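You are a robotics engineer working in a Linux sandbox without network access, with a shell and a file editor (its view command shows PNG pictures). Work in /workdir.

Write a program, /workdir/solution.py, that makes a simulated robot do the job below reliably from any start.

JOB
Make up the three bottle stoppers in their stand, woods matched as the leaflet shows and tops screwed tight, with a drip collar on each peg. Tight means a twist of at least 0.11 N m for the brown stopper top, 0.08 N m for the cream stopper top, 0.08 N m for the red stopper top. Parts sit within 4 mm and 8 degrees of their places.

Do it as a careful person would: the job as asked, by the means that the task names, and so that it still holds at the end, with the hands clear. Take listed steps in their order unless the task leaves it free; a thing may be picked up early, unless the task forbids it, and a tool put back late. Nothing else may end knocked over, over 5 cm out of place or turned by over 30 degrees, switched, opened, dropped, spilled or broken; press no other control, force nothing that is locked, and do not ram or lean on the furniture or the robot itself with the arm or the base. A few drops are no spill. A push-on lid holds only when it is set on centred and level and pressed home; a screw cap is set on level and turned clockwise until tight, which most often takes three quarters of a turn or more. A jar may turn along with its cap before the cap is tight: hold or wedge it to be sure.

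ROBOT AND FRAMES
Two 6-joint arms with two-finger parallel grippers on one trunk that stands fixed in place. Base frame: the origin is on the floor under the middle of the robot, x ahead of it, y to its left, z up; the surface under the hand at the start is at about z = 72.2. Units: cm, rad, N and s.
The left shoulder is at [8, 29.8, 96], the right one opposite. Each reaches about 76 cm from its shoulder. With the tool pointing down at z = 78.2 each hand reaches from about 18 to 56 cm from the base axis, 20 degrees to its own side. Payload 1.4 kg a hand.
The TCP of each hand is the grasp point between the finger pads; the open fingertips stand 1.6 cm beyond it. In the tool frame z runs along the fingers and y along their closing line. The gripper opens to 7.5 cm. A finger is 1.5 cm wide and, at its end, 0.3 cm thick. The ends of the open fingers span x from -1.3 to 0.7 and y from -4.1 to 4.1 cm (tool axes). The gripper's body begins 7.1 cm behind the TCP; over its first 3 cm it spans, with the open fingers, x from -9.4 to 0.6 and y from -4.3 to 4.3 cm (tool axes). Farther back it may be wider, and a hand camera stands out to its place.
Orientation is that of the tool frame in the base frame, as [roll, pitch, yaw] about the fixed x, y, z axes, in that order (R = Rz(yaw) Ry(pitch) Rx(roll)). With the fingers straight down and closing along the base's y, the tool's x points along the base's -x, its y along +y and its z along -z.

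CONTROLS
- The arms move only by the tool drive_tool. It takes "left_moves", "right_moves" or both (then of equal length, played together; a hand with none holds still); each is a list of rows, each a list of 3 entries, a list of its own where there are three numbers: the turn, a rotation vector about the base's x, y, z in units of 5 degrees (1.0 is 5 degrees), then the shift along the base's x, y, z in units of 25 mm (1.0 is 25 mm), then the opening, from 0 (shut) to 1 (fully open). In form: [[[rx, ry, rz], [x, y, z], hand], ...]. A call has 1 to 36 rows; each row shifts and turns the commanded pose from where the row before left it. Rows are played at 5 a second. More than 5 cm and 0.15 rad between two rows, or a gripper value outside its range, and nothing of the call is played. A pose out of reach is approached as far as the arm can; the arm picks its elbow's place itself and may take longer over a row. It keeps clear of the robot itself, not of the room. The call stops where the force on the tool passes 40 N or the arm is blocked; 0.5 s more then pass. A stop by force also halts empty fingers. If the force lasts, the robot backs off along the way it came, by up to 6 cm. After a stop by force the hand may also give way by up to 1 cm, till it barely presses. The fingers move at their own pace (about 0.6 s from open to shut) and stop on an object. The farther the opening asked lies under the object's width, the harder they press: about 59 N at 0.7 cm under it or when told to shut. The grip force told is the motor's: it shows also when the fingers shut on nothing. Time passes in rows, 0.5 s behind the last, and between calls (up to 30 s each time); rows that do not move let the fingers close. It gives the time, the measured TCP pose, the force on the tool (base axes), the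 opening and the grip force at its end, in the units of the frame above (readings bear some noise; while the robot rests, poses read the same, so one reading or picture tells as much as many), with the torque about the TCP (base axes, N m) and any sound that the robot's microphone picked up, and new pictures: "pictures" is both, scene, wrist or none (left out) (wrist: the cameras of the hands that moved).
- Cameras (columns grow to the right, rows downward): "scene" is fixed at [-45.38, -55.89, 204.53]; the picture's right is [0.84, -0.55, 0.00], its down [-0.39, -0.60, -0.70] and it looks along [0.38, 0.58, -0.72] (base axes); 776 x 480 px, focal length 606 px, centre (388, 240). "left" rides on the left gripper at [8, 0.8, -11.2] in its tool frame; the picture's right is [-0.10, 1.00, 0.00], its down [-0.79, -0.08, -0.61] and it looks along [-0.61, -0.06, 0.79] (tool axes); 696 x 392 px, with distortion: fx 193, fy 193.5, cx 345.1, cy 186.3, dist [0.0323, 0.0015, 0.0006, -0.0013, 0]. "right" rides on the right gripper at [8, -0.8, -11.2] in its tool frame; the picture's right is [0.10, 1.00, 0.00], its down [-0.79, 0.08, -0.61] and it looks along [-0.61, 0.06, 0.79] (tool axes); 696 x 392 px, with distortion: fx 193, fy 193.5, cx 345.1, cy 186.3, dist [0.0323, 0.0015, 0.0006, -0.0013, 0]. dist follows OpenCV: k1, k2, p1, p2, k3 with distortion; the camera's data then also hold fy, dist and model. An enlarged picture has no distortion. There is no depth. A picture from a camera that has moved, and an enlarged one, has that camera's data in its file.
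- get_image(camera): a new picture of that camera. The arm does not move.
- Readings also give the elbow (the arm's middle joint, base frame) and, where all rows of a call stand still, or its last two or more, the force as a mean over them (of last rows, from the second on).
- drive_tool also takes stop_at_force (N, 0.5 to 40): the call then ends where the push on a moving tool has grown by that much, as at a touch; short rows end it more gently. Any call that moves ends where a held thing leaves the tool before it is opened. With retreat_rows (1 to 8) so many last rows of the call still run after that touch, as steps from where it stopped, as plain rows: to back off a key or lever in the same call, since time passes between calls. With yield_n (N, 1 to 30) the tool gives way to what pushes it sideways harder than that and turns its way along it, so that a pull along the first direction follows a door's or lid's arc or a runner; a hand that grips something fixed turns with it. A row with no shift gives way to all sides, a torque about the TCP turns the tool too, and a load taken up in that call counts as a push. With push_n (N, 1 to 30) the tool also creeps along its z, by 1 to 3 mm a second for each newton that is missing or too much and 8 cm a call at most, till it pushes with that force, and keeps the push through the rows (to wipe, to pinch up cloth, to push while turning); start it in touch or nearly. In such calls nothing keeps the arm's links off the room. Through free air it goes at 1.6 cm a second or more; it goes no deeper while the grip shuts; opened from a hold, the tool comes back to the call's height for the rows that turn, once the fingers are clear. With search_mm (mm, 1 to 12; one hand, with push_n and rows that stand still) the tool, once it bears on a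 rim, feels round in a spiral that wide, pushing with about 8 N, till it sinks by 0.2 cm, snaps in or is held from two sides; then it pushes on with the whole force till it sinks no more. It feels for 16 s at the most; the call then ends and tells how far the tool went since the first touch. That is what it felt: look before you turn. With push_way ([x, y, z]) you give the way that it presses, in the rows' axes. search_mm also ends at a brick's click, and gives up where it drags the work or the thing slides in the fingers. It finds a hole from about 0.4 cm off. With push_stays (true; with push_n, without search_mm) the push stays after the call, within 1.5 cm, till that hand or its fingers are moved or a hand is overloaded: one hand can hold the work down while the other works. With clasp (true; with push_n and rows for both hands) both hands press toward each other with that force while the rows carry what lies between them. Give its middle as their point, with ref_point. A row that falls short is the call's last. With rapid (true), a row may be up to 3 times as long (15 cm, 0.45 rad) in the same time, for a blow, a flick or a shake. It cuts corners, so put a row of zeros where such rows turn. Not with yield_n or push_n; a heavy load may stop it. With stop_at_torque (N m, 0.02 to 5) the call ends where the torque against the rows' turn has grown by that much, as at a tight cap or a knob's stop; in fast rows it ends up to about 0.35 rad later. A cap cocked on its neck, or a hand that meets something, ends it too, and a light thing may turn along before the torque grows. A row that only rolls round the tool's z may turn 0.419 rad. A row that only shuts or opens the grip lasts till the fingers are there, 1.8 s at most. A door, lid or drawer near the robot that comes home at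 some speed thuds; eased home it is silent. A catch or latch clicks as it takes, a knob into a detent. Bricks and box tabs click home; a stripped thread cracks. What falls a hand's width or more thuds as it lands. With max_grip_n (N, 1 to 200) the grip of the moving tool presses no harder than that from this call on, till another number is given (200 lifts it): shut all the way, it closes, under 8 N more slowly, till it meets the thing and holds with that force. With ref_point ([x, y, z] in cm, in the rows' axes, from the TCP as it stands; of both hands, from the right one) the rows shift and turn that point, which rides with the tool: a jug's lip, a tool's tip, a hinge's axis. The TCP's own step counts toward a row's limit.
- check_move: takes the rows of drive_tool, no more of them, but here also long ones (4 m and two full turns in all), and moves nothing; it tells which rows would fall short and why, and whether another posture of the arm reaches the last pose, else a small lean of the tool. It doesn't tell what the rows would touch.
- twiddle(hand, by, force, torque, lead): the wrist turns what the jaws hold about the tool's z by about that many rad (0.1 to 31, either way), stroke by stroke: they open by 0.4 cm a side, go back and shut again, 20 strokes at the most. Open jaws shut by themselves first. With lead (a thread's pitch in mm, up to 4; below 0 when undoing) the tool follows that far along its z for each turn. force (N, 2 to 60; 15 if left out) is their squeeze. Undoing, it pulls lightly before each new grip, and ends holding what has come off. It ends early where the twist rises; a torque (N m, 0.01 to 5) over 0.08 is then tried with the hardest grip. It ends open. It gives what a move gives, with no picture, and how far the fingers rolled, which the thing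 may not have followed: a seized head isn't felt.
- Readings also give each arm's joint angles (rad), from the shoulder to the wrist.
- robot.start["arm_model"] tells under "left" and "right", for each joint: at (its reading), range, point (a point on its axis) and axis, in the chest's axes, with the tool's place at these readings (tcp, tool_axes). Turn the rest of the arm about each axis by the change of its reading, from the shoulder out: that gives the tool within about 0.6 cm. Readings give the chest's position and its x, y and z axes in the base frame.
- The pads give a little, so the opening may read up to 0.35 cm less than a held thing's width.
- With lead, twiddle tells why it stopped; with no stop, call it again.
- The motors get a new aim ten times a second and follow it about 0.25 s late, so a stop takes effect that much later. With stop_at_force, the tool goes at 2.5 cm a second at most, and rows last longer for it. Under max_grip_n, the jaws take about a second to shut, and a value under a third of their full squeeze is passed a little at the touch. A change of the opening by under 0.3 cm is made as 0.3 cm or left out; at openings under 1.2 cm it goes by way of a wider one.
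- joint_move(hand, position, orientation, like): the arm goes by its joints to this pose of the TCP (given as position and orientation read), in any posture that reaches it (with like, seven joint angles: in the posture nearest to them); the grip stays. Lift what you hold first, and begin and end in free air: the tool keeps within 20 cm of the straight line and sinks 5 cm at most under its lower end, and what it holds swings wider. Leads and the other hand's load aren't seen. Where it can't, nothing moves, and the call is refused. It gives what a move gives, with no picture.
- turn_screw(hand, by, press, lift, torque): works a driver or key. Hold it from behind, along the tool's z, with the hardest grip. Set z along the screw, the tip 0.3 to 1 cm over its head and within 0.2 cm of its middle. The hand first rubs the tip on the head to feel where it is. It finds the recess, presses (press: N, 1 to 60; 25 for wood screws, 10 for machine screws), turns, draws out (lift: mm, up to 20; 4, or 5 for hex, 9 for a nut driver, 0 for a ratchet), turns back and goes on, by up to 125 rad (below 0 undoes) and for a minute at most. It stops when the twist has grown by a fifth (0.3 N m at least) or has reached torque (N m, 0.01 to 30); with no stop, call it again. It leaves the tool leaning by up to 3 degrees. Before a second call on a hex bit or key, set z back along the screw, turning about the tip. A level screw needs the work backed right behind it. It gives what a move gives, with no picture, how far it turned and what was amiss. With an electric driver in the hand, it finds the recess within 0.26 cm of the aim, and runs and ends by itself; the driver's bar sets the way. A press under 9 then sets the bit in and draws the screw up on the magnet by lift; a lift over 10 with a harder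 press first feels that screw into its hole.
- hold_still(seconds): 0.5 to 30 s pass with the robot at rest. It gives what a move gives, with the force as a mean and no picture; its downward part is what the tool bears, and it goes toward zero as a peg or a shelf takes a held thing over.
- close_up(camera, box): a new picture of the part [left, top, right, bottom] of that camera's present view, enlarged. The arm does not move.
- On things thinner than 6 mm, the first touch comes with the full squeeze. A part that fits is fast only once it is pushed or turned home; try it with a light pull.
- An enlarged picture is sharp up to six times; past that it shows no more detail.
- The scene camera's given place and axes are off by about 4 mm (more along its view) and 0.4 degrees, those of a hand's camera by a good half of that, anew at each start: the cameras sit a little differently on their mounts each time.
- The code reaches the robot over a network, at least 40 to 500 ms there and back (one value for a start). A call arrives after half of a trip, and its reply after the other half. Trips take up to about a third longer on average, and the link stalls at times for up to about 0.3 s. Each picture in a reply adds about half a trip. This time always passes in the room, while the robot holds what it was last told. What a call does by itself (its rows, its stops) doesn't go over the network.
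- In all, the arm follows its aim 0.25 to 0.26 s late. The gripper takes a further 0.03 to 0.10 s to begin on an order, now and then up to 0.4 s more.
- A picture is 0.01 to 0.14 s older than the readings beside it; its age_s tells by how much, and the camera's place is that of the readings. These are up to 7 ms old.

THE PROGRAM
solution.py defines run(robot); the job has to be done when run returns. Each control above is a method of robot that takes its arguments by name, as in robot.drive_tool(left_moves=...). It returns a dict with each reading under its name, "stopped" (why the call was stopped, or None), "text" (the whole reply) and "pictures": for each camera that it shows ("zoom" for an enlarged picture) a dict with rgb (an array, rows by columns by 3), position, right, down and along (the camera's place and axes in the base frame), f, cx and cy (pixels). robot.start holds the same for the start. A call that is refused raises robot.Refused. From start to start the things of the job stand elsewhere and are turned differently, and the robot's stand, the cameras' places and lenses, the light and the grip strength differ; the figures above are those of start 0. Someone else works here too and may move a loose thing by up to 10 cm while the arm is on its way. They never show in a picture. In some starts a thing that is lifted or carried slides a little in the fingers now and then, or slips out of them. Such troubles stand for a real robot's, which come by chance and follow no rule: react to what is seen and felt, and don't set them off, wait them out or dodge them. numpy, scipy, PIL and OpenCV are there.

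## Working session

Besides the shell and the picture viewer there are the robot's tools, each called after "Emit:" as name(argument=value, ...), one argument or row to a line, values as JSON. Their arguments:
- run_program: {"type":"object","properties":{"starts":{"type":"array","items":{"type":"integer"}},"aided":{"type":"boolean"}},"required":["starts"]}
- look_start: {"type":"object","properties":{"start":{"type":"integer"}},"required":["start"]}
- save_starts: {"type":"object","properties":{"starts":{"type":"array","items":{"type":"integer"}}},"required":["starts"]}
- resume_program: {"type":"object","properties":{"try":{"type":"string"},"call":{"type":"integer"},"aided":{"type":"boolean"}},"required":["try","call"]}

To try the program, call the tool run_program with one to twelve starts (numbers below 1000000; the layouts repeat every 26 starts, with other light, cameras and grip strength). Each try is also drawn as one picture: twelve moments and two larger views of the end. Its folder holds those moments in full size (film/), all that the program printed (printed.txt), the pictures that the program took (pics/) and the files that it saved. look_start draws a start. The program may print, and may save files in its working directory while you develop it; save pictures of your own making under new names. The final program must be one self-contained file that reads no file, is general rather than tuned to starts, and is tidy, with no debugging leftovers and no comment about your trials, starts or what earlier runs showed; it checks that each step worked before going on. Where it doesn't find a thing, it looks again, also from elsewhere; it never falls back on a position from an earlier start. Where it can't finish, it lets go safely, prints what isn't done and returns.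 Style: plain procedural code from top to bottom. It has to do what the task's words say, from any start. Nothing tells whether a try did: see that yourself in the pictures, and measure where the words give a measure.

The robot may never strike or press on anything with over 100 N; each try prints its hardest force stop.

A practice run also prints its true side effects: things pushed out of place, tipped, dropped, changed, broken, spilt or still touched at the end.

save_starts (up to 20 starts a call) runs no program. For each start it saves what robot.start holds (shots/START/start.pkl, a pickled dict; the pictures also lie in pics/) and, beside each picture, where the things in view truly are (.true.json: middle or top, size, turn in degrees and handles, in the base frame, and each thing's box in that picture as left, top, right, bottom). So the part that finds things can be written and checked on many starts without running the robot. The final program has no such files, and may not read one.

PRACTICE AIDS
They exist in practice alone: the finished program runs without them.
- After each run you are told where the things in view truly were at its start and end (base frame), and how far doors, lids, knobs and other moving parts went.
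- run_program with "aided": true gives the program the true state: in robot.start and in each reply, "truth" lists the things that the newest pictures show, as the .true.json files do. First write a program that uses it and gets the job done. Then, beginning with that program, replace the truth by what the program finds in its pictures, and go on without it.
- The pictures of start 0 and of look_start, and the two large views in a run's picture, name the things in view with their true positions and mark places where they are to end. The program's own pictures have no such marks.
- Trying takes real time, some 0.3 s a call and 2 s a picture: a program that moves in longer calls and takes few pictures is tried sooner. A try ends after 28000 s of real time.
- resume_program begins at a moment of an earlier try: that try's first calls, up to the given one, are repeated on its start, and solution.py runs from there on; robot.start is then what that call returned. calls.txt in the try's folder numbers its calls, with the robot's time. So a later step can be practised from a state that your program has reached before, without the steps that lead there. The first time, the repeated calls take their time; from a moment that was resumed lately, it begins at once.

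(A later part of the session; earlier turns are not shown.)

View /workdir/runs/002_start1/pics/000_scene.png

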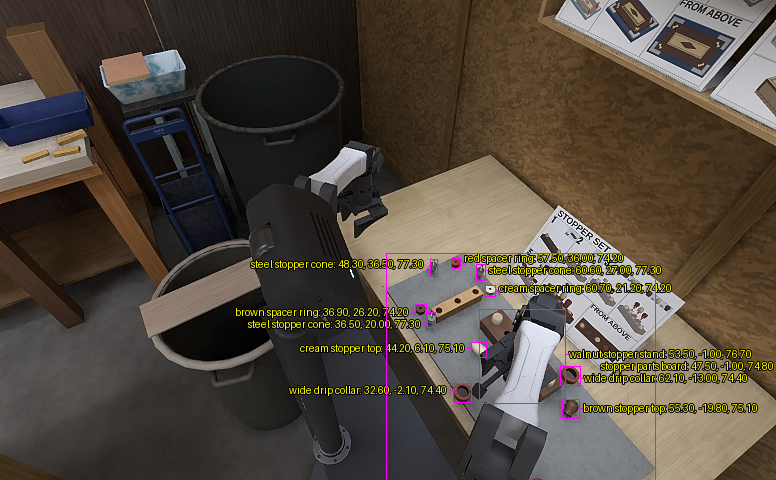

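```bash
cd /workdir; mkdir -p v; python3 -c "
import json,glob
for s in range(26):
    th={}
    allt=[]
    for c in ['scene','right','left']:
        d=json.load(open(f'shots/{s}/pics/000_{c}.true.json'))
        for t in d['things']:
            k=(t['name'],tuple(t['centre']))
            if k not in th: th[k]=t
    print('start',s)
    for k,t in sorted(th.items()):
        print('   ',t['name'],t['centre'],t['size'],'yaw',t['yaw'],'tilt',t['tilt'],t['foot_top_z'], {a:b for a,b in t.items() if a not in ('name','centre','size','yaw','tilt','foot_top_z','box')} or '')
"
python3 -c "
from PIL import Image
im=Image.open('/workdir/shots/0/pics/000_scene.png').crop((400,130,776,480)).resize((1504,1400),Image.LANCZOS); im.save('/workdir/v/a.png')
"
```

```text
start 0
    brown spacer ring [46.9, 40.3, 74.2] [3.2, 3.0, 1.6] yaw -141.0 tilt 0 [73.4, 75.0] 
    brown stopper top [61.3, 18.2, 73.9] [3.6, 3.6, 4.4] yaw 68.0 tilt 72 [70.9, 76.8] 
    cream spacer ring [44.3, 46.9, 74.2] [3.2, 3.0, 1.6] yaw -46.0 tilt 0 [73.4, 75.0] 
    cream stopper top [56.6, -8.5, 75.1] [3.4, 3.4, 4.9] yaw 32.0 tilt 90 [73.4, 76.8] 
    red spacer ring [29.1, 31.7, 74.2] [3.2, 3.0, 1.6] yaw 33.0 tilt 0 [73.4, 75.0] 
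    red stopper top [31.0, 4.0, 75.2] [3.4, 3.4, 3.7] yaw 62.0 tilt 0 [73.4, 77.1] 
    steel stopper cone [35.2, 28.2, 77.3] [2.5, 2.5, 7.9] yaw 175.0 tilt 0 [73.4, 81.3] 
    steel stopper cone [40.3, 36.2, 77.3] [2.5, 2.5, 7.9] yaw -43.0 tilt 0 [73.4, 81.3] 
    steel stopper cone [54.1, 33.6, 77.3] [2.5, 2.5, 7.9] yaw -18.0 tilt 0 [73.4, 81.3] 
    stopper parts board [42.5, 9.0, 74.8] [80.0, 32.0, 5.2] yaw -90.0 tilt 0 [72.2, 77.4] 
    walnut stopper stand [48.5, 9.0, 76.7] [27.0, 8.0, 6.6] yaw -90.0 tilt 0 [73.4, 80.0] 
    wide drip collar [32.8, -7.1, 74.4] [4.8, 4.8, 2.0] yaw 80.0 tilt 0 [73.4, 75.4] 
    wide drip collar [45.7, -27.2, 74.4] [4.8, 4.8, 2.0] yaw -5.0 tilt 0 [73.4, 75.4] 
start 1
    brown spacer ring [36.9, 26.2, 74.2] [3.2, 3.0, 1.6] yaw 100.0 tilt 0 [73.4, 75.0] 
    brown stopper top [55.3, -19.8, 75.1] [3.6, 3.6, 4.4] yaw -159.0 tilt 75 [72.7, 77.4] 
    cream spacer ring [60.7, 21.2, 74.2] [3.2, 3.0, 1.6] yaw -101.0 tilt 0 [73.4, 75.0] 
    cream stopper top [44.2, 6.1, 75.1] [3.4, 3.4, 4.9] yaw 91.0 tilt 90 [73.4, 76.8] 
    red spacer ring [57.5, 36.0, 74.2] [3.2, 3.0, 1.6] yaw 178.0 tilt 0 [73.4, 75.0] 
    red stopper top [34.4, -29.6, 75.2] [3.4, 3.4, 3.7] yaw 3.0 tilt 0 [73.4, 77.1] 
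    steel stopper cone [36.5, 20.0, 77.3] [2.5, 2.5, 7.9] yaw 3.0 tilt 0 [73.4, 81.3] 
    steel stopper cone [48.3, 36.5, 77.3] [2.5, 2.5, 7.9] yaw 18.0 tilt 0 [73.4, 81.3] 
    steel stopper cone [60.6, 27.0, 77.3] [2.5, 2.5, 7.9] yaw 140.0 tilt 0 [73.4, 81.3] 
    stopper parts board [47.5, -1.0, 74.8] [80.0, 32.0, 5.2] yaw -90.0 tilt 0 [72.2, 77.4] 
    walnut stopper stand [53.5, -1.0, 76.7] [27.0, 8.0, 6.6] yaw -90.0 tilt 0 [73.4, 80.0] 
    wide drip collar [32.6, -2.1, 74.4] [4.8, 4.8, 2.0] yaw -160.0 tilt 0 [73.4, 75.4] 
    wide drip collar [62.1, -13.0, 74.4] [4.8, 4.8, 2.0] yaw 90.0 tilt 0 [73.4, 75.4] 
start 2
    brown spacer ring [43.9, 24.9, 74.2] [3.2, 3.0, 1.6] yaw -14.0 tilt 0 [73.4, 75.0] 
    brown stopper top [32.2, -16.6, 75.1] [3.6, 3.6, 4.4] yaw -25.0 tilt 75 [72.7, 77.4] 
    cream spacer ring [37.8, 29.7, 74.2] [3.2, 3.0, 1.6] yaw -80.0 tilt 0 [73.4, 75.0] 
    cream stopper top [31.8, -23.3, 75.1] [3.4, 3.4, 4.9] yaw -4.0 tilt 90 [73.4, 76.8] 
    red spacer ring [57.6, 20.4, 74.2] [3.2, 3.0, 1.6] yaw 48.0 tilt 0 [73.4, 75.0] 
    red stopper top [43.9, -31.1, 75.2] [3.4, 3.4, 3.7] yaw -103.0 tilt 0 [73.4, 77.1] 
    steel stopper cone [30.4, 22.8, 77.3] [2.5, 2.5, 7.9] yaw -42.0 tilt 0 [73.4, 81.3] 
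    steel stopper cone [44.1, 37.2, 77.3] [2.5, 2.5, 7.9] yaw 25.0 tilt 0 [73.4, 81.3] 
    steel stopper cone [50.1, 33.1, 77.3] [2.5, 2.5, 7.9] yaw 126.0 tilt 0 [73.4, 81.3] 
    stopper parts board [42.5, -1.0, 74.8] [80.0, 32.0, 5.2] yaw -90.0 tilt 0 [72.2, 77.4] 
    walnut stopper stand [48.5, -1.0, 76.7] [27.0, 8.0, 6.6] yaw -90.0 tilt 0 [73.4, 80.0] 
    wide drip collar [28.9, -31.2, 74.4] [4.8, 4.8, 2.0] yaw -2.0 tilt 0 [73.4, 75.4] 
    wide drip collar [49.3, -41.7, 74.2] [4.8, 4.8, 2.0] yaw 159.0 tilt 27 [71.8, 76.5] 
start 3
    brown spacer ring [29.0, 33.2, 74.2] [3.2, 3.0, 1.6] yaw 90.0 tilt 0 [73.4, 75.0] 
    brown stopper top [34.5, -21.9, 75.1] [3.6, 3.6, 4.4] yaw 136.0 tilt 74 [72.0, 78.1] 
    cream spacer ring [30.7, 24.7, 74.2] [3.2, 3.0, 1.6] yaw 98.0 tilt 0 [73.4, 75.0] 
    cream stopper top [34.7, 0.0, 75.1] [3.4, 3.4, 4.9] yaw -10.0 tilt 90 [73.0, 77.2] 
    red spacer ring [54.6, 28.5, 74.2] [3.2, 3.0, 1.6] yaw -124.0 tilt 0 [73.4, 75.0] 
    red stopper top [56.8, -2.8, 75.2] [3.4, 3.4, 3.7] yaw 93.0 tilt 0 [73.4, 77.1] 
    steel stopper cone [50.8, 36.6, 77.3] [2.5, 2.5, 7.9] yaw 9.0 tilt 0 [73.4, 81.3] 
    steel stopper cone [53.5, 22.1, 77.3] [2.5, 2.5, 7.9] yaw -158.0 tilt 0 [73.4, 81.3] 
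    steel stopper cone [62.4, 18.7, 73.4] [2.5, 2.5, 7.9] yaw 82.0 tilt 76 [70.8, 76.0] 
    stopper parts board [42.5, -1.0, 74.8] [80.0, 32.0, 5.2] yaw -90.0 tilt 0 [72.2, 77.4] 
    walnut stopper stand [48.5, -1.0, 76.7] [27.0, 8.0, 6.6] yaw -90.0 tilt 0 [73.4, 80.0] 
    wide drip collar [42.9, -28.9, 74.4] [4.8, 4.8, 2.0] yaw 0.0 tilt 0 [73.4, 75.4] 
    wide drip collar [54.9, -31.9, 74.4] [4.8, 4.8, 2.0] yaw -17.0 tilt 0 [73.4, 75.4] 
start 4
    brown spacer ring [58.0, 23.6, 74.2] [3.2, 3.0, 1.6] yaw -59.0 tilt 0 [73.4, 75.0] 
    brown stopper top [46.7, -19.7, 75.1] [3.6, 3.6, 4.4] yaw -94.0 tilt 75 [72.7, 77.4] 
    cream spacer ring [51.9, 32.9, 74.2] [3.2, 3.0, 1.6] yaw -179.0 tilt 0 [73.4, 75.0] 
    cream stopper top [30.7, -38.6, 75.1] [3.4, 3.4, 4.9] yaw 155.0 tilt 90 [73.4, 76.8] 
    red spacer ring [31.0, 20.5, 74.2] [3.2, 3.0, 1.6] yaw -167.0 tilt 0 [73.4, 75.0] 
    red stopper top [54.9, -25.9, 75.2] [3.4, 3.4, 3.7] yaw 100.0 tilt 0 [73.4, 77.1] 
    steel stopper cone [29.2, 29.8, 77.3] [2.5, 2.5, 7.9] yaw 137.0 tilt 0 [73.4, 81.3] 
    steel stopper cone [36.9, 27.8, 77.3] [2.5, 2.5, 7.9] yaw 86.0 tilt 0 [73.4, 81.3] 
    steel stopper cone [40.9, 37.9, 77.3] [2.5, 2.5, 7.9] yaw -173.0 tilt 0 [73.4, 81.3] 
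    stopper parts board [42.5, -1.0, 74.8] [80.0, 32.0, 5.2] yaw -90.0 tilt 0 [72.2, 77.4] 
    walnut stopper stand [48.5, -1.0, 76.7] [27.0, 8.0, 6.6] yaw -90.0 tilt 0 [73.4, 80.0] 
    wide drip collar [27.6, -20.5, 74.4] [4.8, 4.8, 2.0] yaw -160.0 tilt 0 [73.4, 75.4] 
    wide drip collar [44.8, -40.2, 74.4] [4.8, 4.8, 2.0] yaw -47.0 tilt 0 [73.4, 75.4] 
start 5
    brown spacer ring [56.4, 23.9, 74.2] [3.2, 3.0, 1.6] yaw 175.0 tilt 0 [73.4, 75.0] 
    brown stopper top [35.9, -3.2, 75.1] [3.6, 3.6, 4.4] yaw 10.0 tilt 73 [72.3, 77.8] 
    cream spacer ring [38.9, 35.2, 74.2] [3.2, 3.0, 1.6] yaw 58.0 tilt 0 [73.4, 75.0] 
    cream stopper top [45.1, -33.0, 75.1] [3.4, 3.4, 4.9] yaw 113.0 tilt 90 [73.0, 77.1] 
    red spacer ring [27.4, 34.8, 74.2] [3.2, 3.0, 1.6] yaw -54.0 tilt 0 [73.4, 75.0] 
    red stopper top [56.6, -13.6, 75.2] [3.4, 3.4, 3.7] yaw 156.0 tilt 0 [73.4, 77.1] 
    steel stopper cone [42.9, 25.9, 77.3] [2.5, 2.5, 7.9] yaw 171.0 tilt 0 [73.4, 81.3] 
    steel stopper cone [53.7, 35.0, 77.3] [2.5, 2.5, 7.9] yaw 63.0 tilt 0 [73.4, 81.3] 
    steel stopper cone [56.6, 18.6, 77.3] [2.5, 2.5, 7.9] yaw 104.0 tilt 0 [73.4, 81.3] 
    stopper parts board [42.5, -1.0, 74.8] [80.0, 32.0, 5.2] yaw -90.0 tilt 0 [72.2, 77.4] 
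    walnut stopper stand [48.5, -1.0, 76.7] [27.0, 8.0, 6.6] yaw -90.0 tilt 0 [73.4, 80.0] 
    wide drip collar [27.3, -8.8, 74.4] [4.8, 4.8, 2.0] yaw 179.0 tilt 0 [73.4, 75.4] 
    wide drip collar [31.6, -39.4, 74.4] [4.8, 4.8, 2.0] yaw -85.0 tilt 0 [73.4, 75.4] 
start 6
    brown spacer ring [53.4, 26.4, 74.2] [3.2, 3.0, 1.6] yaw -165.0 tilt 0 [73.4, 75.0] 
    brown stopper top [37.3, -7.0, 75.1] [3.6, 3.6, 4.4] yaw 93.0 tilt 78 [72.2, 77.9] 
    cream spacer ring [63.2, 18.3, 74.2] [3.2, 3.0, 1.6] yaw -79.0 tilt 0 [73.4, 75.0] 
    cream stopper top [34.6, -18.5, 75.1] [3.4, 3.4, 4.9] yaw -118.0 tilt 90 [73.0, 77.1] 
    red spacer ring [44.4, 25.7, 74.2] [3.2, 3.0, 1.6] yaw -2.0 tilt 0 [73.4, 75.0] 
    red stopper top [41.0, 4.3, 75.2] [3.4, 3.4, 3.7] yaw 78.0 tilt 0 [73.4, 77.1] 
    steel stopper cone [33.1, 25.8, 77.3] [2.5, 2.5, 7.9] yaw -177.0 tilt 0 [73.4, 81.3] 
    steel stopper cone [45.3, 30.5, 77.3] [2.5, 2.5, 7.9] yaw -68.0 tilt 0 [73.4, 81.3] 
    steel stopper cone [55.3, 36.0, 77.3] [2.5, 2.5, 7.9] yaw -142.0 tilt 0 [73.4, 81.3] 
    stopper parts board [47.5, -1.0, 74.8] [80.0, 32.0, 5.2] yaw -90.0 tilt 0 [72.2, 77.4] 
    walnut stopper stand [53.5, -1.0, 76.7] [27.0, 8.0, 6.6] yaw -90.0 tilt 0 [73.4, 80.0] 
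    wide drip collar [35.0, -26.7, 74.4] [4.8, 4.8, 2.0] yaw 47.0 tilt 0 [73.4, 75.4] 
    wide drip collar [56.6, -23.4, 74.4] [4.8, 4.8, 2.0] yaw 108.0 tilt 0 [73.4, 75.4] 
start 7
    brown spacer ring [51.5, 37.1, 74.2] [3.2, 3.0, 1.6] yaw 77.0 tilt 0 [73.4, 75.0] 
    brown stopper top [53.1, -24.7, 75.1] [3.6, 3.6, 4.4] yaw -16.0 tilt 78 [72.7, 77.5] 
    cream spacer ring [34.3, 32.5, 74.2] [3.2, 3.0, 1.6] yaw 46.0 tilt 0 [73.4, 75.0] 
    cream stopper top [27.9, -21.8, 75.1] [3.4, 3.4, 4.9] yaw -37.0 tilt 90 [73.0, 77.2] 
    red spacer ring [53.0, 26.4, 74.2] [3.2, 3.0, 1.6] yaw 146.0 tilt 0 [73.4, 75.0] 
    red stopper top [29.2, -11.9, 75.2] [3.4, 3.4, 3.7] yaw -51.0 tilt 0 [73.4, 77.1] 
    steel stopper cone [29.2, 21.4, 77.3] [2.5, 2.5, 7.9] yaw -98.0 tilt 0 [73.4, 81.3] 
    steel stopper cone [31.4, 27.1, 77.3] [2.5, 2.5, 7.9] yaw 143.0 tilt 0 [73.4, 81.3] 
    steel stopper cone [56.1, 33.8, 77.3] [2.5, 2.5, 7.9] yaw 8.0 tilt 0 [73.4, 81.3] 
    stopper parts board [42.5, -1.0, 74.8] [80.0, 32.0, 5.2] yaw -90.0 tilt 0 [72.2, 77.4] 
    walnut stopper stand [48.5, -1.0, 76.7] [27.0, 8.0, 6.6] yaw -90.0 tilt 0 [73.4, 80.0] 
    wide drip collar [37.1, -3.1, 74.4] [4.8, 4.8, 2.0] yaw -172.0 tilt 0 [73.4, 75.4] 
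    wide drip collar [42.6, -34.7, 74.4] [4.8, 4.8, 2.0] yaw -14.0 tilt 0 [73.4, 75.4] 
start 8
    brown spacer ring [33.2, 18.7, 74.2] [3.2, 3.0, 1.6] yaw 144.0 tilt 0 [73.4, 75.0] 
    brown stopper top [40.5, -4.7, 75.1] [3.6, 3.6, 4.4] yaw -130.0 tilt 75 [72.7, 77.4] 
    cream spacer ring [40.8, 31.3, 74.2] [3.2, 3.0, 1.6] yaw -113.0 tilt 0 [73.4, 75.0] 
    cream stopper top [42.2, -20.4, 75.1] [3.4, 3.4, 4.9] yaw 99.0 tilt 90 [73.4, 76.8] 
    red spacer ring [56.5, 32.2, 74.2] [3.2, 3.0, 1.6] yaw 112.0 tilt 0 [73.4, 75.0] 
    red stopper top [42.1, -40.2, 75.2] [3.4, 3.4, 3.7] yaw 39.0 tilt 0 [73.4, 77.1] 
    steel stopper cone [34.5, 26.7, 77.3] [2.5, 2.5, 7.9] yaw 3.0 tilt 0 [73.4, 81.3] 
    steel stopper cone [51.3, 32.8, 77.3] [2.5, 2.5, 7.9] yaw -104.0 tilt 0 [73.4, 81.3] 
    stopper parts board [47.5, -6.0, 74.8] [80.0, 32.0, 5.2] yaw -90.0 tilt 0 [72.2, 77.4] 
    walnut stopper stand [53.5, -6.0, 76.7] [27.0, 8.0, 6.6] yaw -90.0 tilt 0 [73.4, 80.0] 
    wide drip collar [34.1, -20.8, 74.4] [4.8, 4.8, 2.0] yaw 75.0 tilt 0 [73.4, 75.4] 
    wide drip collar [51.5, -42.6, 74.4] [4.8, 4.8, 2.0] yaw 7.0 tilt 0 [73.4, 75.4] 
start 9
    brown spacer ring [45.9, 33.0, 74.2] [3.2, 3.0, 1.6] yaw 35.0 tilt 0 [73.4, 75.0] 
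    brown stopper top [58.4, -19.7, 75.1] [3.6, 3.6, 4.4] yaw 90.0 tilt 73 [72.1, 78.0] 
    cream spacer ring [60.6, 30.0, 74.2] [3.2, 3.0, 1.6] yaw 152.0 tilt 0 [73.4, 75.0] 
    cream stopper top [43.7, -14.1, 75.1] [3.4, 3.4, 4.9] yaw 23.0 tilt 90 [72.8, 77.4] 
    red spacer ring [51.4, 37.7, 74.2] [3.2, 3.0, 1.6] yaw 116.0 tilt 0 [73.4, 75.0] 
    red stopper top [34.8, -12.4, 75.2] [3.4, 3.4, 3.7] yaw -11.0 tilt 0 [73.4, 77.1] 
    steel stopper cone [35.6, 19.0, 77.3] [2.5, 2.5, 7.9] yaw -140.0 tilt 0 [73.4, 81.3] 
    steel stopper cone [39.7, 35.9, 77.3] [2.5, 2.5, 7.9] yaw -35.0 tilt 0 [73.4, 81.3] 
    steel stopper cone [60.4, 21.7, 77.3] [2.5, 2.5, 7.9] yaw 42.0 tilt 0 [73.4, 81.3] 
    stopper parts board [47.5, -1.0, 74.8] [80.0, 32.0, 5.2] yaw -90.0 tilt 0 [72.2, 77.4] 
    walnut stopper stand [53.5, -1.0, 76.7] [27.0, 8.0, 6.6] yaw -90.0 tilt 0 [73.4, 80.0] 
    wide drip collar [33.4, -32.6, 74.4] [4.8, 4.8, 2.0] yaw -46.0 tilt 0 [73.4, 75.4] 
    wide drip collar [39.6, -4.5, 74.4] [4.8, 4.8, 2.0] yaw -111.0 tilt 0 [73.4, 75.4] 
start 10
    brown spacer ring [42.9, 22.9, 74.2] [3.2, 3.0, 1.6] yaw 162.0 tilt 0 [73.4, 75.0] 
    brown stopper top [28.5, -10.3, 75.1] [3.6, 3.6, 4.4] yaw 44.0 tilt 72 [72.1, 78.0] 
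    cream spacer ring [29.4, 30.0, 74.2] [3.2, 3.0, 1.6] yaw 1.0 tilt 0 [73.4, 75.0] 
    cream stopper top [33.2, -26.4, 75.1] [3.4, 3.4, 4.9] yaw -22.0 tilt 90 [72.9, 77.3] 
    red spacer ring [38.1, 32.4, 74.2] [3.2, 3.0, 1.6] yaw 146.0 tilt 0 [73.4, 75.0] 
    red stopper top [41.6, -24.3, 75.2] [3.4, 3.4, 3.7] yaw -126.0 tilt 0 [73.4, 77.1] 
    steel stopper cone [28.0, 20.0, 77.3] [2.5, 2.5, 7.9] yaw -74.0 tilt 0 [73.4, 81.3] 
    steel stopper cone [45.4, 30.8, 77.3] [2.5, 2.5, 7.9] yaw -51.0 tilt 0 [73.4, 81.3] 
    steel stopper cone [63.5, 18.2, 73.4] [2.5, 2.5, 7.9] yaw -93.0 tilt 90 [71.7, 75.2] 
    stopper parts board [42.5, -6.0, 74.8] [80.0, 32.0, 5.2] yaw -90.0 tilt 0 [72.2, 77.4] 
    walnut stopper stand [48.5, -6.0, 76.7] [27.0, 8.0, 6.6] yaw -90.0 tilt 0 [73.4, 80.0] 
    wide drip collar [32.3, -43.6, 74.4] [4.8, 4.8, 2.0] yaw 135.0 tilt 0 [73.4, 75.4] 
    wide drip collar [59.2, -23.5, 74.2] [4.8, 4.8, 2.0] yaw 34.0 tilt 27 [71.8, 76.6] 
start 11
    brown spacer ring [48.9, 34.5, 74.2] [3.2, 3.0, 1.6] yaw 48.0 tilt 0 [73.4, 75.0] 
    brown stopper top [58.8, -14.6, 75.1] [3.6, 3.6, 4.4] yaw 103.0 tilt 74 [72.0, 78.1] 
    cream spacer ring [47.4, 42.0, 74.2] [3.2, 3.0, 1.6] yaw -144.0 tilt 0 [73.4, 75.0] 
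    cream stopper top [40.8, -1.8, 75.1] [3.4, 3.4, 4.9] yaw 108.0 tilt 90 [73.2, 77.0] 
    red spacer ring [59.4, 39.5, 74.2] [3.2, 3.0, 1.6] yaw -176.0 tilt 0 [73.4, 75.0] 
    red stopper top [33.5, 7.0, 75.2] [3.4, 3.4, 3.7] yaw 146.0 tilt 0 [73.4, 77.1] 
    steel stopper cone [33.2, 37.7, 77.3] [2.5, 2.5, 7.9] yaw 63.0 tilt 0 [73.4, 81.3] 
    steel stopper cone [39.6, 41.0, 77.3] [2.5, 2.5, 7.9] yaw -41.0 tilt 0 [73.4, 81.3] 
    steel stopper cone [61.1, 32.5, 77.3] [2.5, 2.5, 7.9] yaw 172.0 tilt 0 [73.4, 81.3] 
    stopper parts board [47.5, 4.0, 74.8] [80.0, 32.0, 5.2] yaw -90.0 tilt 0 [72.2, 77.4] 
    walnut stopper stand [53.5, 4.0, 76.7] [27.0, 8.0, 6.6] yaw -90.0 tilt 0 [73.4, 80.0] 
    wide drip collar [35.6, -20.8, 74.4] [4.8, 4.8, 2.0] yaw 12.0 tilt 0 [73.4, 75.4] 
    wide drip collar [37.0, -28.2, 74.4] [4.8, 4.8, 2.0] yaw 165.0 tilt 0 [73.4, 75.4] 
start 12
    brown spacer ring [50.0, 38.5, 74.2] [3.2, 3.0, 1.6] yaw 159.0 tilt 0 [73.4, 75.0] 
    brown stopper top [49.7, -19.9, 75.1] [3.6, 3.6, 4.4] yaw 136.0 tilt 74 [72.0, 78.1] 
    cream spacer ring [44.9, 35.0, 74.2] [3.2, 3.0, 1.6] yaw 80.0 tilt 0 [73.4, 75.0] 
    cream stopper top [38.3, 9.2, 75.1] [3.4, 3.4, 4.9] yaw 71.0 tilt 90 [72.8, 77.3] 
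    red spacer ring [54.3, 45.5, 74.2] [3.2, 3.0, 1.6] yaw -132.0 tilt 0 [73.4, 75.0] 
    red stopper top [58.4, -28.9, 75.2] [3.4, 3.4, 3.7] yaw 104.0 tilt 0 [73.4, 77.1] 
    steel stopper cone [46.6, 44.8, 77.3] [2.5, 2.5, 7.9] yaw -10.0 tilt 0 [73.4, 81.3] 
    steel stopper cone [56.4, 40.3, 77.3] [2.5, 2.5, 7.9] yaw 30.0 tilt 0 [73.4, 81.3] 
    steel stopper cone [59.0, 34.8, 77.3] [2.5, 2.5, 7.9] yaw -18.0 tilt 0 [73.4, 81.3] 
    stopper parts board [47.5, 9.0, 74.8] [80.0, 32.0, 5.2] yaw -90.0 tilt 0 [72.2, 77.4] 
    walnut stopper stand [53.5, 9.0, 76.7] [27.0, 8.0, 6.6] yaw -90.0 tilt 0 [73.4, 80.0] 
    wide drip collar [49.6, -31.8, 74.1] [4.8, 4.8, 2.0] yaw -100.0 tilt 26 [72.0, 76.3] 
    wide drip collar [64.3, -4.6, 74.1] [4.8, 4.8, 2.0] yaw -40.0 tilt 25 [71.8, 76.5] 
start 13
    brown spacer ring [36.3, 28.6, 74.2] [3.2, 3.0, 1.6] yaw 106.0 tilt 0 [73.4, 75.0] 
    brown stopper top [37.5, -31.9, 75.1] [3.6, 3.6, 4.4] yaw -164.0 tilt 78 [72.6, 77.6] 
    cream spacer ring [46.5, 39.2, 74.2] [3.2, 3.0, 1.6] yaw -34.0 tilt 0 [73.4, 75.0] 
    cream stopper top [37.8, -23.3, 75.1] [3.4, 3.4, 4.9] yaw 76.0 tilt 90 [72.8, 77.4] 
    red spacer ring [45.3, 31.9, 74.2] [3.2, 3.0, 1.6] yaw -161.0 tilt 0 [73.4, 75.0] 
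    red stopper top [42.0, -15.1, 75.2] [3.4, 3.4, 3.7] yaw -74.0 tilt 0 [73.4, 77.1] 
    steel stopper cone [41.6, 23.4, 77.3] [2.5, 2.5, 7.9] yaw -37.0 tilt 0 [73.4, 81.3] 
    steel stopper cone [62.4, 30.9, 77.3] [2.5, 2.5, 7.9] yaw 127.0 tilt 0 [73.4, 81.3] 
    steel stopper cone [63.3, 39.4, 77.3] [2.5, 2.5, 7.9] yaw 112.0 tilt 0 [73.4, 81.3] 
    wide drip collar [41.9, -1.7, 74.4] [4.8, 4.8, 2.0] yaw -120.0 tilt 0 [73.4, 75.4] 
    wide drip collar [57.0, -30.9, 74.4] [4.8, 4.8, 2.0] yaw -156.0 tilt 0 [73.4, 75.4] 
start 14
    brown spacer ring [34.8, 18.8, 74.2] [3.2, 3.0, 1.6] yaw 121.0 tilt 0 [73.4, 75.0] 
    brown stopper top [66.5, -1.5, 73.9] [3.6, 3.6, 4.4] yaw -8.0 tilt 74 [70.9, 76.9] 
    cream spacer ring [49.1, 22.6, 74.2] [3.2, 3.0, 1.6] yaw -108.0 tilt 0 [73.4, 75.0] 
    cream stopper top [51.0, -31.0, 75.1] [3.4, 3.4, 4.9] yaw -132.0 tilt 90 [72.7, 77.4] 
    red spacer ring [58.1, 23.5, 74.2] [3.2, 3.0, 1.6] yaw -80.0 tilt 0 [73.4, 75.0] 
    red stopper top [52.6, -39.0, 75.2] [3.4, 3.4, 3.7] yaw 66.0 tilt 0 [73.4, 77.1] 
    steel stopper cone [36.6, 30.8, 77.3] [2.5, 2.5, 7.9] yaw -114.0 tilt 0 [73.4, 81.3] 
    steel stopper cone [40.8, 20.5, 77.3] [2.5, 2.5, 7.9] yaw 32.0 tilt 0 [73.4, 81.3] 
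    steel stopper cone [49.0, 28.0, 77.3] [2.5, 2.5, 7.9] yaw 70.0 tilt 0 [73.4, 81.3] 
    stopper parts board [47.5, -6.0, 74.8] [80.0, 32.0, 5.2] yaw -90.0 tilt 0 [72.2, 77.4] 
    walnut stopper stand [53.5, -6.0, 76.7] [27.0, 8.0, 6.6] yaw -90.0 tilt 0 [73.4, 80.0] 
    wide drip collar [32.0, -18.0, 74.4] [4.8, 4.8, 2.0] yaw -91.0 tilt 0 [73.4, 75.4] 
    wide drip collar [36.1, -28.9, 74.4] [4.8, 4.8, 2.0] yaw 27.0 tilt 0 [73.4, 75.4] 
start 15
    brown spacer ring [38.8, 42.2, 74.2] [3.2, 3.0, 1.6] yaw -170.0 tilt 0 [73.4, 75.0] 
    brown stopper top [37.6, -7.9, 75.1] [3.6, 3.6, 4.4] yaw 173.0 tilt 75 [72.7, 77.4] 
    cream spacer ring [42.5, 32.9, 74.2] [3.2, 3.0, 1.6] yaw -116.0 tilt 0 [73.4, 75.0] 
    cream stopper top [55.3, -21.9, 75.1] [3.4, 3.4, 4.9] yaw 173.0 tilt 90 [73.4, 76.8] 
    red spacer ring [35.7, 29.6, 74.2] [3.2, 3.0, 1.6] yaw -2.0 tilt 0 [73.4, 75.0] 
    red stopper top [44.7, 10.8, 75.2] [3.4, 3.4, 3.7] yaw -109.0 tilt 0 [73.4, 77.1] 
    steel stopper cone [34.0, 34.5, 77.3] [2.5, 2.5, 7.9] yaw 107.0 tilt 0 [73.4, 81.3] 
    steel stopper cone [60.8, 24.0, 77.3] [2.5, 2.5, 7.9] yaw 34.0 tilt 0 [73.4, 81.3] 
    steel stopper cone [64.1, 33.7, 76.1] [2.5, 2.5, 7.9] yaw 15.0 tilt 0 [72.2, 80.1] 
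    stopper parts board [47.5, 4.0, 74.8] [80.0, 32.0, 5.2] yaw -90.0 tilt 0 [72.2, 77.4] 
    walnut stopper stand [53.5, 4.0, 76.7] [27.0, 8.0, 6.6] yaw -90.0 tilt 0 [73.4, 80.0] 
    wide drip collar [31.6, -19.3, 74.4] [4.8, 4.8, 2.0] yaw -70.0 tilt 0 [73.4, 75.4] 
    wide drip collar [60.9, -28.3, 74.4] [4.8, 4.8, 2.0] yaw -173.0 tilt 0 [73.4, 75.4] 
start 16
    brown spacer ring [31.7, 37.7, 74.2] [3.2, 3.0, 1.6] yaw -176.0 tilt 0 [73.4, 75.0] 
    brown stopper top [30.8, -33.0, 75.1] [3.6, 3.6, 4.4] yaw 85.0 tilt 72 [72.1, 78.0] 
    cream spacer ring [29.9, 30.8, 74.2] [3.2, 3.0, 1.6] yaw -173.0 tilt 0 [73.4, 75.0] 
    cream stopper top [29.7, -3.3, 75.1] [3.4, 3.4, 4.9] yaw 83.0 tilt 90 [72.9, 77.3] 
    red spacer ring [52.2, 39.4, 74.2] [3.2, 3.0, 1.6] yaw 95.0 tilt 0 [73.4, 75.0] 
    red stopper top [30.7, 8.9, 75.2] [3.4, 3.4, 3.7] yaw -32.0 tilt 0 [73.4, 77.1] 
    steel stopper cone [28.9, 42.9, 77.3] [2.5, 2.5, 7.9] yaw -56.0 tilt 0 [73.4, 81.3] 
    steel stopper cone [46.9, 33.3, 77.3] [2.5, 2.5, 7.9] yaw 75.0 tilt 0 [73.4, 81.3] 
    steel stopper cone [52.5, 30.5, 77.3] [2.5, 2.5, 7.9] yaw -154.0 tilt 0 [73.4, 81.3] 
    stopper parts board [42.5, 4.0, 74.8] [80.0, 32.0, 5.2] yaw -90.0 tilt 0 [72.2, 77.4] 
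    walnut stopper stand [48.5, 4.0, 76.7] [27.0, 8.0, 6.6] yaw -90.0 tilt 0 [73.4, 80.0] 
    wide drip collar [32.5, -16.0, 74.4] [4.8, 4.8, 2.0] yaw -170.0 tilt 0 [73.4, 75.4] 
    wide drip collar [56.1, -19.5, 74.4] [4.8, 4.8, 2.0] yaw -139.0 tilt 0 [73.4, 75.4] 
start 17
    brown spacer ring [54.5, 40.8, 74.2] [3.2, 3.0, 1.6] yaw -49.0 tilt 0 [73.4, 75.0] 
    brown stopper top [33.8, -4.1, 75.1] [3.6, 3.6, 4.4] yaw -89.0 tilt 73 [72.1, 78.0] 
    cream spacer ring [64.3, 23.0, 73.8] [3.2, 3.0, 1.6] yaw -60.0 tilt 38 [71.8, 75.7] 
    cream stopper top [54.3, -19.7, 75.1] [3.4, 3.4, 4.9] yaw -145.0 tilt 90 [72.7, 77.5] 
    red spacer ring [42.8, 30.0, 74.2] [3.2, 3.0, 1.6] yaw 81.0 tilt 0 [73.4, 75.0] 
    red stopper top [39.9, -35.7, 75.2] [3.4, 3.4, 3.7] yaw 41.0 tilt 0 [73.4, 77.1] 
    steel stopper cone [35.6, 42.7, 77.3] [2.5, 2.5, 7.9] yaw -170.0 tilt 0 [73.4, 81.3] 
    steel stopper cone [55.1, 31.3, 77.3] [2.5, 2.5, 7.9] yaw -92.0 tilt 0 [73.4, 81.3] 
    steel stopper cone [67.5, 32.2, 73.4] [2.5, 2.5, 7.9] yaw -86.0 tilt 76 [70.8, 76.1] 
    wide drip collar [30.6, -15.2, 74.1] [4.8, 4.8, 2.0] yaw 18.0 tilt 25 [71.9, 76.3] 
    wide drip collar [55.1, -33.6, 74.4] [4.8, 4.8, 2.0] yaw 70.0 tilt 0 [73.4, 75.4] 
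start 18
    brown spacer ring [49.4, 32.6, 74.2] [3.2, 3.0, 1.6] yaw -9.0 tilt 0 [73.4, 75.0] 
    brown stopper top [53.1, -16.6, 75.1] [3.6, 3.6, 4.4] yaw -117.0 tilt 78 [72.2, 78.0] 
    cream spacer ring [29.6, 38.7, 74.2] [3.2, 3.0, 1.6] yaw 16.0 tilt 0 [73.4, 75.0] 
    cream stopper top [30.0, 4.1, 75.1] [3.4, 3.4, 4.9] yaw -119.0 tilt 90 [72.8, 77.4] 
    red spacer ring [47.2, 38.1, 74.2] [3.2, 3.0, 1.6] yaw -166.0 tilt 0 [73.4, 75.0] 
    red stopper top [36.3, -0.5, 75.2] [3.4, 3.4, 3.7] yaw -30.0 tilt 0 [73.4, 77.1] 
    steel stopper cone [49.7, 21.0, 75.5] [2.5, 2.5, 7.9] yaw -129.0 tilt 63 [72.3, 78.7] 
    steel stopper cone [57.6, 38.7, 74.6] [2.5, 2.5, 7.9] yaw 27.0 tilt 70 [71.9, 77.3] 
    steel stopper cone [58.0, 30.3, 77.3] [2.5, 2.5, 7.9] yaw 140.0 tilt 0 [73.4, 81.3] 
    stopper parts board [42.5, 4.0, 74.8] [80.0, 32.0, 5.2] yaw -90.0 tilt 0 [72.2, 77.4] 
    walnut stopper stand [48.5, 3.9, 76.7] [27.0, 8.0, 6.6] yaw -90.0 tilt 0 [73.4, 80.0] 
    wide drip collar [37.5, -32.8, 74.4] [4.8, 4.8, 2.0] yaw 21.0 tilt 0 [73.4, 75.4] 
    wide drip collar [56.8, -4.5, 74.4] [4.8, 4.8, 2.0] yaw -5.0 tilt 0 [73.4, 75.4] 
start 19
    brown spacer ring [65.3, 22.9, 73.7] [3.2, 3.0, 1.6] yaw -81.0 tilt 90 [72.2, 75.2] 
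    brown stopper top [53.2, -26.5, 75.1] [3.6, 3.6, 4.4] yaw 99.0 tilt 74 [72.6, 77.5] 
    cream spacer ring [47.4, 35.8, 74.2] [3.2, 3.0, 1.6] yaw 1.0 tilt 0 [73.4, 75.0] 
    cream stopper top [60.9, -16.4, 75.1] [3.4, 3.4, 4.9] yaw 100.0 tilt 90 [73.0, 77.1] 
    red spacer ring [54.7, 36.2, 74.2] [3.2, 3.0, 1.6] yaw 89.0 tilt 0 [73.4, 75.0] 
    red stopper top [44.2, -29.3, 75.2] [3.4, 3.4, 3.7] yaw -57.0 tilt 0 [73.4, 77.1] 
    steel stopper cone [34.0, 37.0, 77.3] [2.5, 2.5, 7.9] yaw 159.0 tilt 0 [73.4, 81.3] 
    steel stopper cone [35.9, 21.6, 77.3] [2.5, 2.5, 7.9] yaw 59.0 tilt 0 [73.4, 81.3] 
    steel stopper cone [56.7, 25.6, 77.3] [2.5, 2.5, 7.9] yaw -59.0 tilt 0 [73.4, 81.3] 
    wide drip collar [40.3, -40.2, 74.4] [4.8, 4.8, 2.0] yaw -46.0 tilt 0 [73.4, 75.4] 
    wide drip collar [64.4, -23.2, 74.1] [4.8, 4.8, 2.0] yaw 155.0 tilt 25 [71.9, 76.3] 
start 20
    brown spacer ring [57.8, 35.5, 74.2] [3.2, 3.0, 1.6] yaw -111.0 tilt 0 [73.4, 75.0] 
    brown stopper top [53.3, -11.9, 75.1] [3.6, 3.6, 4.4] yaw 25.0 tilt 74 [72.4, 77.7] 
    cream spacer ring [43.1, 37.3, 74.2] [3.2, 3.0, 1.6] yaw -35.0 tilt 0 [73.4, 75.0] 
    cream stopper top [63.6, 2.3, 73.8] [3.4, 3.4, 4.9] yaw 157.0 tilt 100 [71.0, 76.6] 
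    red spacer ring [49.3, 36.6, 74.2] [3.2, 3.0, 1.6] yaw 146.0 tilt 0 [73.4, 75.0] 
    red stopper top [57.8, -4.6, 75.2] [3.4, 3.4, 3.7] yaw 16.0 tilt 0 [73.4, 77.1] 
    steel stopper cone [28.0, 38.8, 77.3] [2.5, 2.5, 7.9] yaw -166.0 tilt 0 [73.4, 81.3] 
    steel stopper cone [32.7, 46.1, 77.3] [2.5, 2.5, 7.9] yaw 58.0 tilt 0 [73.4, 81.3] 
    steel stopper cone [43.5, 47.9, 77.3] [2.5, 2.5, 7.9] yaw -147.0 tilt 0 [73.4, 81.3] 
    stopper parts board [42.5, 9.0, 74.8] [80.0, 32.0, 5.2] yaw -90.0 tilt 0 [72.2, 77.4] 
    walnut stopper stand [48.5, 9.0, 76.7] [27.0, 8.0, 6.6] yaw -90.0 tilt 0 [73.4, 80.0] 
    wide drip collar [37.3, -14.5, 74.4] [4.8, 4.8, 2.0] yaw 28.0 tilt 0 [73.4, 75.4] 
    wide drip collar [49.3, -21.0, 74.4] [4.8, 4.8, 2.0] yaw -97.0 tilt 0 [73.4, 75.4] 
start 21
    brown spacer ring [45.9, 22.7, 74.2] [3.2, 3.0, 1.6] yaw -102.0 tilt 0 [73.4, 75.0] 
    brown stopper top [32.1, -19.5, 75.1] [3.6, 3.6, 4.4] yaw -11.0 tilt 75 [72.7, 77.4] 
    cream spacer ring [29.4, 8.8, 74.2] [3.2, 3.0, 1.6] yaw 53.0 tilt 0 [73.4, 75.0] 
    cream stopper top [33.8, -37.7, 75.1] [3.4, 3.4, 4.9] yaw -151.0 tilt 90 [73.4, 76.8] 
    red spacer ring [57.7, 19.2, 74.2] [3.2, 3.0, 1.6] yaw -107.0 tilt 0 [73.4, 75.0] 
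    red stopper top [55.9, -37.3, 75.2] [3.4, 3.4, 3.7] yaw 43.0 tilt 0 [73.4, 77.1] 
    steel stopper cone [30.2, 18.8, 77.3] [2.5, 2.5, 7.9] yaw -169.0 tilt 0 [73.4, 81.3] 
    steel stopper cone [36.2, 21.6, 77.3] [2.5, 2.5, 7.9] yaw -142.0 tilt 0 [73.4, 81.3] 
    steel stopper cone [49.0, 15.0, 77.3] [2.5, 2.5, 7.9] yaw 57.0 tilt 0 [73.4, 81.3] 
    stopper parts board [42.5, -11.0, 74.8] [80.0, 32.0, 5.2] yaw -90.0 tilt 0 [72.2, 77.4] 
    walnut stopper stand [48.5, -11.0, 76.7] [27.0, 8.0, 6.6] yaw -90.0 tilt 0 [73.4, 80.0] 
    wide drip collar [27.1, -34.5, 74.4] [4.8, 4.8, 2.0] yaw -86.0 tilt 0 [73.4, 75.4] 
    wide drip collar [32.5, -50.5, 74.4] [4.8, 4.8, 2.0] yaw -145.0 tilt 0 [73.4, 75.4] 
start 22
    brown spacer ring [39.5, 31.8, 74.2] [3.2, 3.0, 1.6] yaw -123.0 tilt 0 [73.4, 75.0] 
    brown stopper top [45.6, -19.2, 75.1] [3.6, 3.6, 4.4] yaw 54.0 tilt 78 [72.7, 77.4] 
    cream spacer ring [47.3, 39.0, 74.2] [3.2, 3.0, 1.6] yaw 23.0 tilt 0 [73.4, 75.0] 
    cream stopper top [34.1, -2.8, 75.1] [3.4, 3.4, 4.9] yaw -38.0 tilt 90 [72.8, 77.4] 
    red spacer ring [36.2, 38.3, 74.2] [3.2, 3.0, 1.6] yaw -90.0 tilt 0 [73.4, 75.0] 
    red stopper top [72.3, -20.8, 73.9] [3.4, 3.4, 3.7] yaw -96.0 tilt 87 [71.4, 76.4] 
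    steel stopper cone [32.3, 28.9, 77.3] [2.5, 2.5, 7.9] yaw 25.0 tilt 0 [73.4, 81.3] 
    steel stopper cone [48.1, 23.1, 77.3] [2.5, 2.5, 7.9] yaw -95.0 tilt 0 [73.4, 81.3] 
    steel stopper cone [48.1, 29.9, 77.3] [2.5, 2.5, 7.9] yaw -177.0 tilt 0 [73.4, 81.3] 
    stopper parts board [47.5, 4.0, 74.8] [80.0, 32.0, 5.2] yaw -90.0 tilt 0 [72.2, 77.4] 
    walnut stopper stand [53.5, 4.0, 76.7] [27.0, 8.0, 6.6] yaw -90.0 tilt 0 [73.4, 80.0] 
    wide drip collar [38.7, -32.9, 74.4] [4.8, 4.8, 2.0] yaw -148.0 tilt 0 [73.4, 75.4] 
    wide drip collar [41.9, 3.3, 74.4] [4.8, 4.8, 2.0] yaw -125.0 tilt 0 [73.4, 75.4] 
start 23
    brown spacer ring [39.2, 31.7, 74.2] [3.2, 3.0, 1.6] yaw -45.0 tilt 0 [73.4, 75.0] 
    brown stopper top [41.6, 4.8, 75.1] [3.6, 3.6, 4.4] yaw 118.0 tilt 74 [72.1, 78.1] 
    cream spacer ring [42.7, 42.6, 74.2] [3.2, 3.0, 1.6] yaw -67.0 tilt 0 [73.4, 75.0] 
    cream stopper top [51.6, -35.0, 75.1] [3.4, 3.4, 4.9] yaw -133.0 tilt 90 [73.1, 77.1] 
    red spacer ring [47.6, 32.5, 74.2] [3.2, 3.0, 1.6] yaw 75.0 tilt 0 [73.4, 75.0] 
    red stopper top [43.1, -37.9, 74.2] [3.4, 3.4, 3.7] yaw -178.0 tilt 109 [71.4, 76.9] 
    steel stopper cone [32.7, 31.6, 77.3] [2.5, 2.5, 7.9] yaw 102.0 tilt 0 [73.4, 81.3] 
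    steel stopper cone [55.1, 32.0, 77.3] [2.5, 2.5, 7.9] yaw 26.0 tilt 0 [73.4, 81.3] 
    steel stopper cone [62.6, 27.8, 77.3] [2.5, 2.5, 7.9] yaw 176.0 tilt 0 [73.4, 81.3] 
    wide drip collar [32.0, 5.3, 74.4] [4.8, 4.8, 2.0] yaw 90.0 tilt 0 [73.4, 75.4] 
    wide drip collar [63.2, -25.2, 74.4] [4.8, 4.8, 2.0] yaw -160.0 tilt 0 [73.4, 75.4] 
start 24
    brown spacer ring [34.4, 34.8, 74.2] [3.2, 3.0, 1.6] yaw -149.0 tilt 0 [73.4, 75.0] 
    brown stopper top [35.6, -49.5, 73.9] [3.6, 3.6, 4.4] yaw 106.0 tilt 73 [71.1, 76.7] 
    cream spacer ring [50.8, 27.6, 74.2] [3.2, 3.0, 1.6] yaw 18.0 tilt 0 [73.4, 75.0] 
    cream stopper top [51.8, -34.5, 75.1] [3.4, 3.4, 4.9] yaw -147.0 tilt 90 [72.7, 77.5] 
    red spacer ring [29.1, 34.6, 74.2] [3.2, 3.0, 1.6] yaw -93.0 tilt 0 [73.4, 75.0] 
    red stopper top [38.9, -32.2, 75.2] [3.4, 3.4, 3.7] yaw 87.0 tilt 0 [73.4, 77.1] 
    steel stopper cone [40.7, 25.5, 77.3] [2.5, 2.5, 7.9] yaw -47.0 tilt 0 [73.4, 81.3] 
    steel stopper cone [43.5, 37.9, 77.3] [2.5, 2.5, 7.9] yaw 75.0 tilt 0 [73.4, 81.3] 
    steel stopper cone [61.6, 28.1, 73.4] [2.5, 2.5, 7.9] yaw 98.0 tilt 76 [71.1, 75.8] 
    wide drip collar [30.7, -31.7, 74.4] [4.8, 4.8, 2.0] yaw 105.0 tilt 0 [73.4, 75.4] 
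    wide drip collar [59.2, -24.7, 74.2] [4.8, 4.8, 2.0] yaw 107.0 tilt 27 [71.9, 76.4] 
start 25
    brown spacer ring [43.5, 27.5, 74.2] [3.2, 3.0, 1.6] yaw -10.0 tilt 0 [73.4, 75.0] 
    brown stopper top [47.3, -26.0, 75.1] [3.6, 3.6, 4.4] yaw -123.0 tilt 74 [72.4, 77.7] 
    cream spacer ring [69.3, 20.6, 73.8] [3.2, 3.0, 1.6] yaw -73.0 tilt 36 [72.0, 75.6] 
    cream stopper top [72.0, -12.5, 73.8] [3.4, 3.4, 4.9] yaw 14.0 tilt 100 [71.3, 76.2] 
    red spacer ring [51.7, 35.2, 74.2] [3.2, 3.0, 1.6] yaw -154.0 tilt 0 [73.4, 75.0] 
    red stopper top [39.4, -11.4, 75.2] [3.4, 3.4, 3.7] yaw -170.0 tilt 0 [73.4, 77.1] 
    steel stopper cone [40.0, 36.5, 77.3] [2.5, 2.5, 7.9] yaw 11.0 tilt 0 [73.4, 81.3] 
    steel stopper cone [53.0, 30.3, 77.3] [2.5, 2.5, 7.9] yaw 102.0 tilt 0 [73.4, 81.3] 
    steel stopper cone [63.5, 24.4, 77.3] [2.5, 2.5, 7.9] yaw 140.0 tilt 0 [73.4, 81.3] 
    stopper parts board [52.5, -1.0, 74.8] [80.0, 32.0, 5.2] yaw -90.0 tilt 0 [72.2, 77.4] 
    walnut stopper stand [58.5, -1.0, 76.7] [27.0, 8.0, 6.6] yaw -90.0 tilt 0 [73.4, 80.0] 
    wide drip collar [47.0, -40.9, 74.4] [4.8, 4.8, 2.0] yaw 80.0 tilt 0 [73.4, 75.4] 
    wide drip collar [58.5, -32.8, 74.4] [4.8, 4.8, 2.0] yaw -69.0 tilt 0 [73.4, 75.4] 
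```

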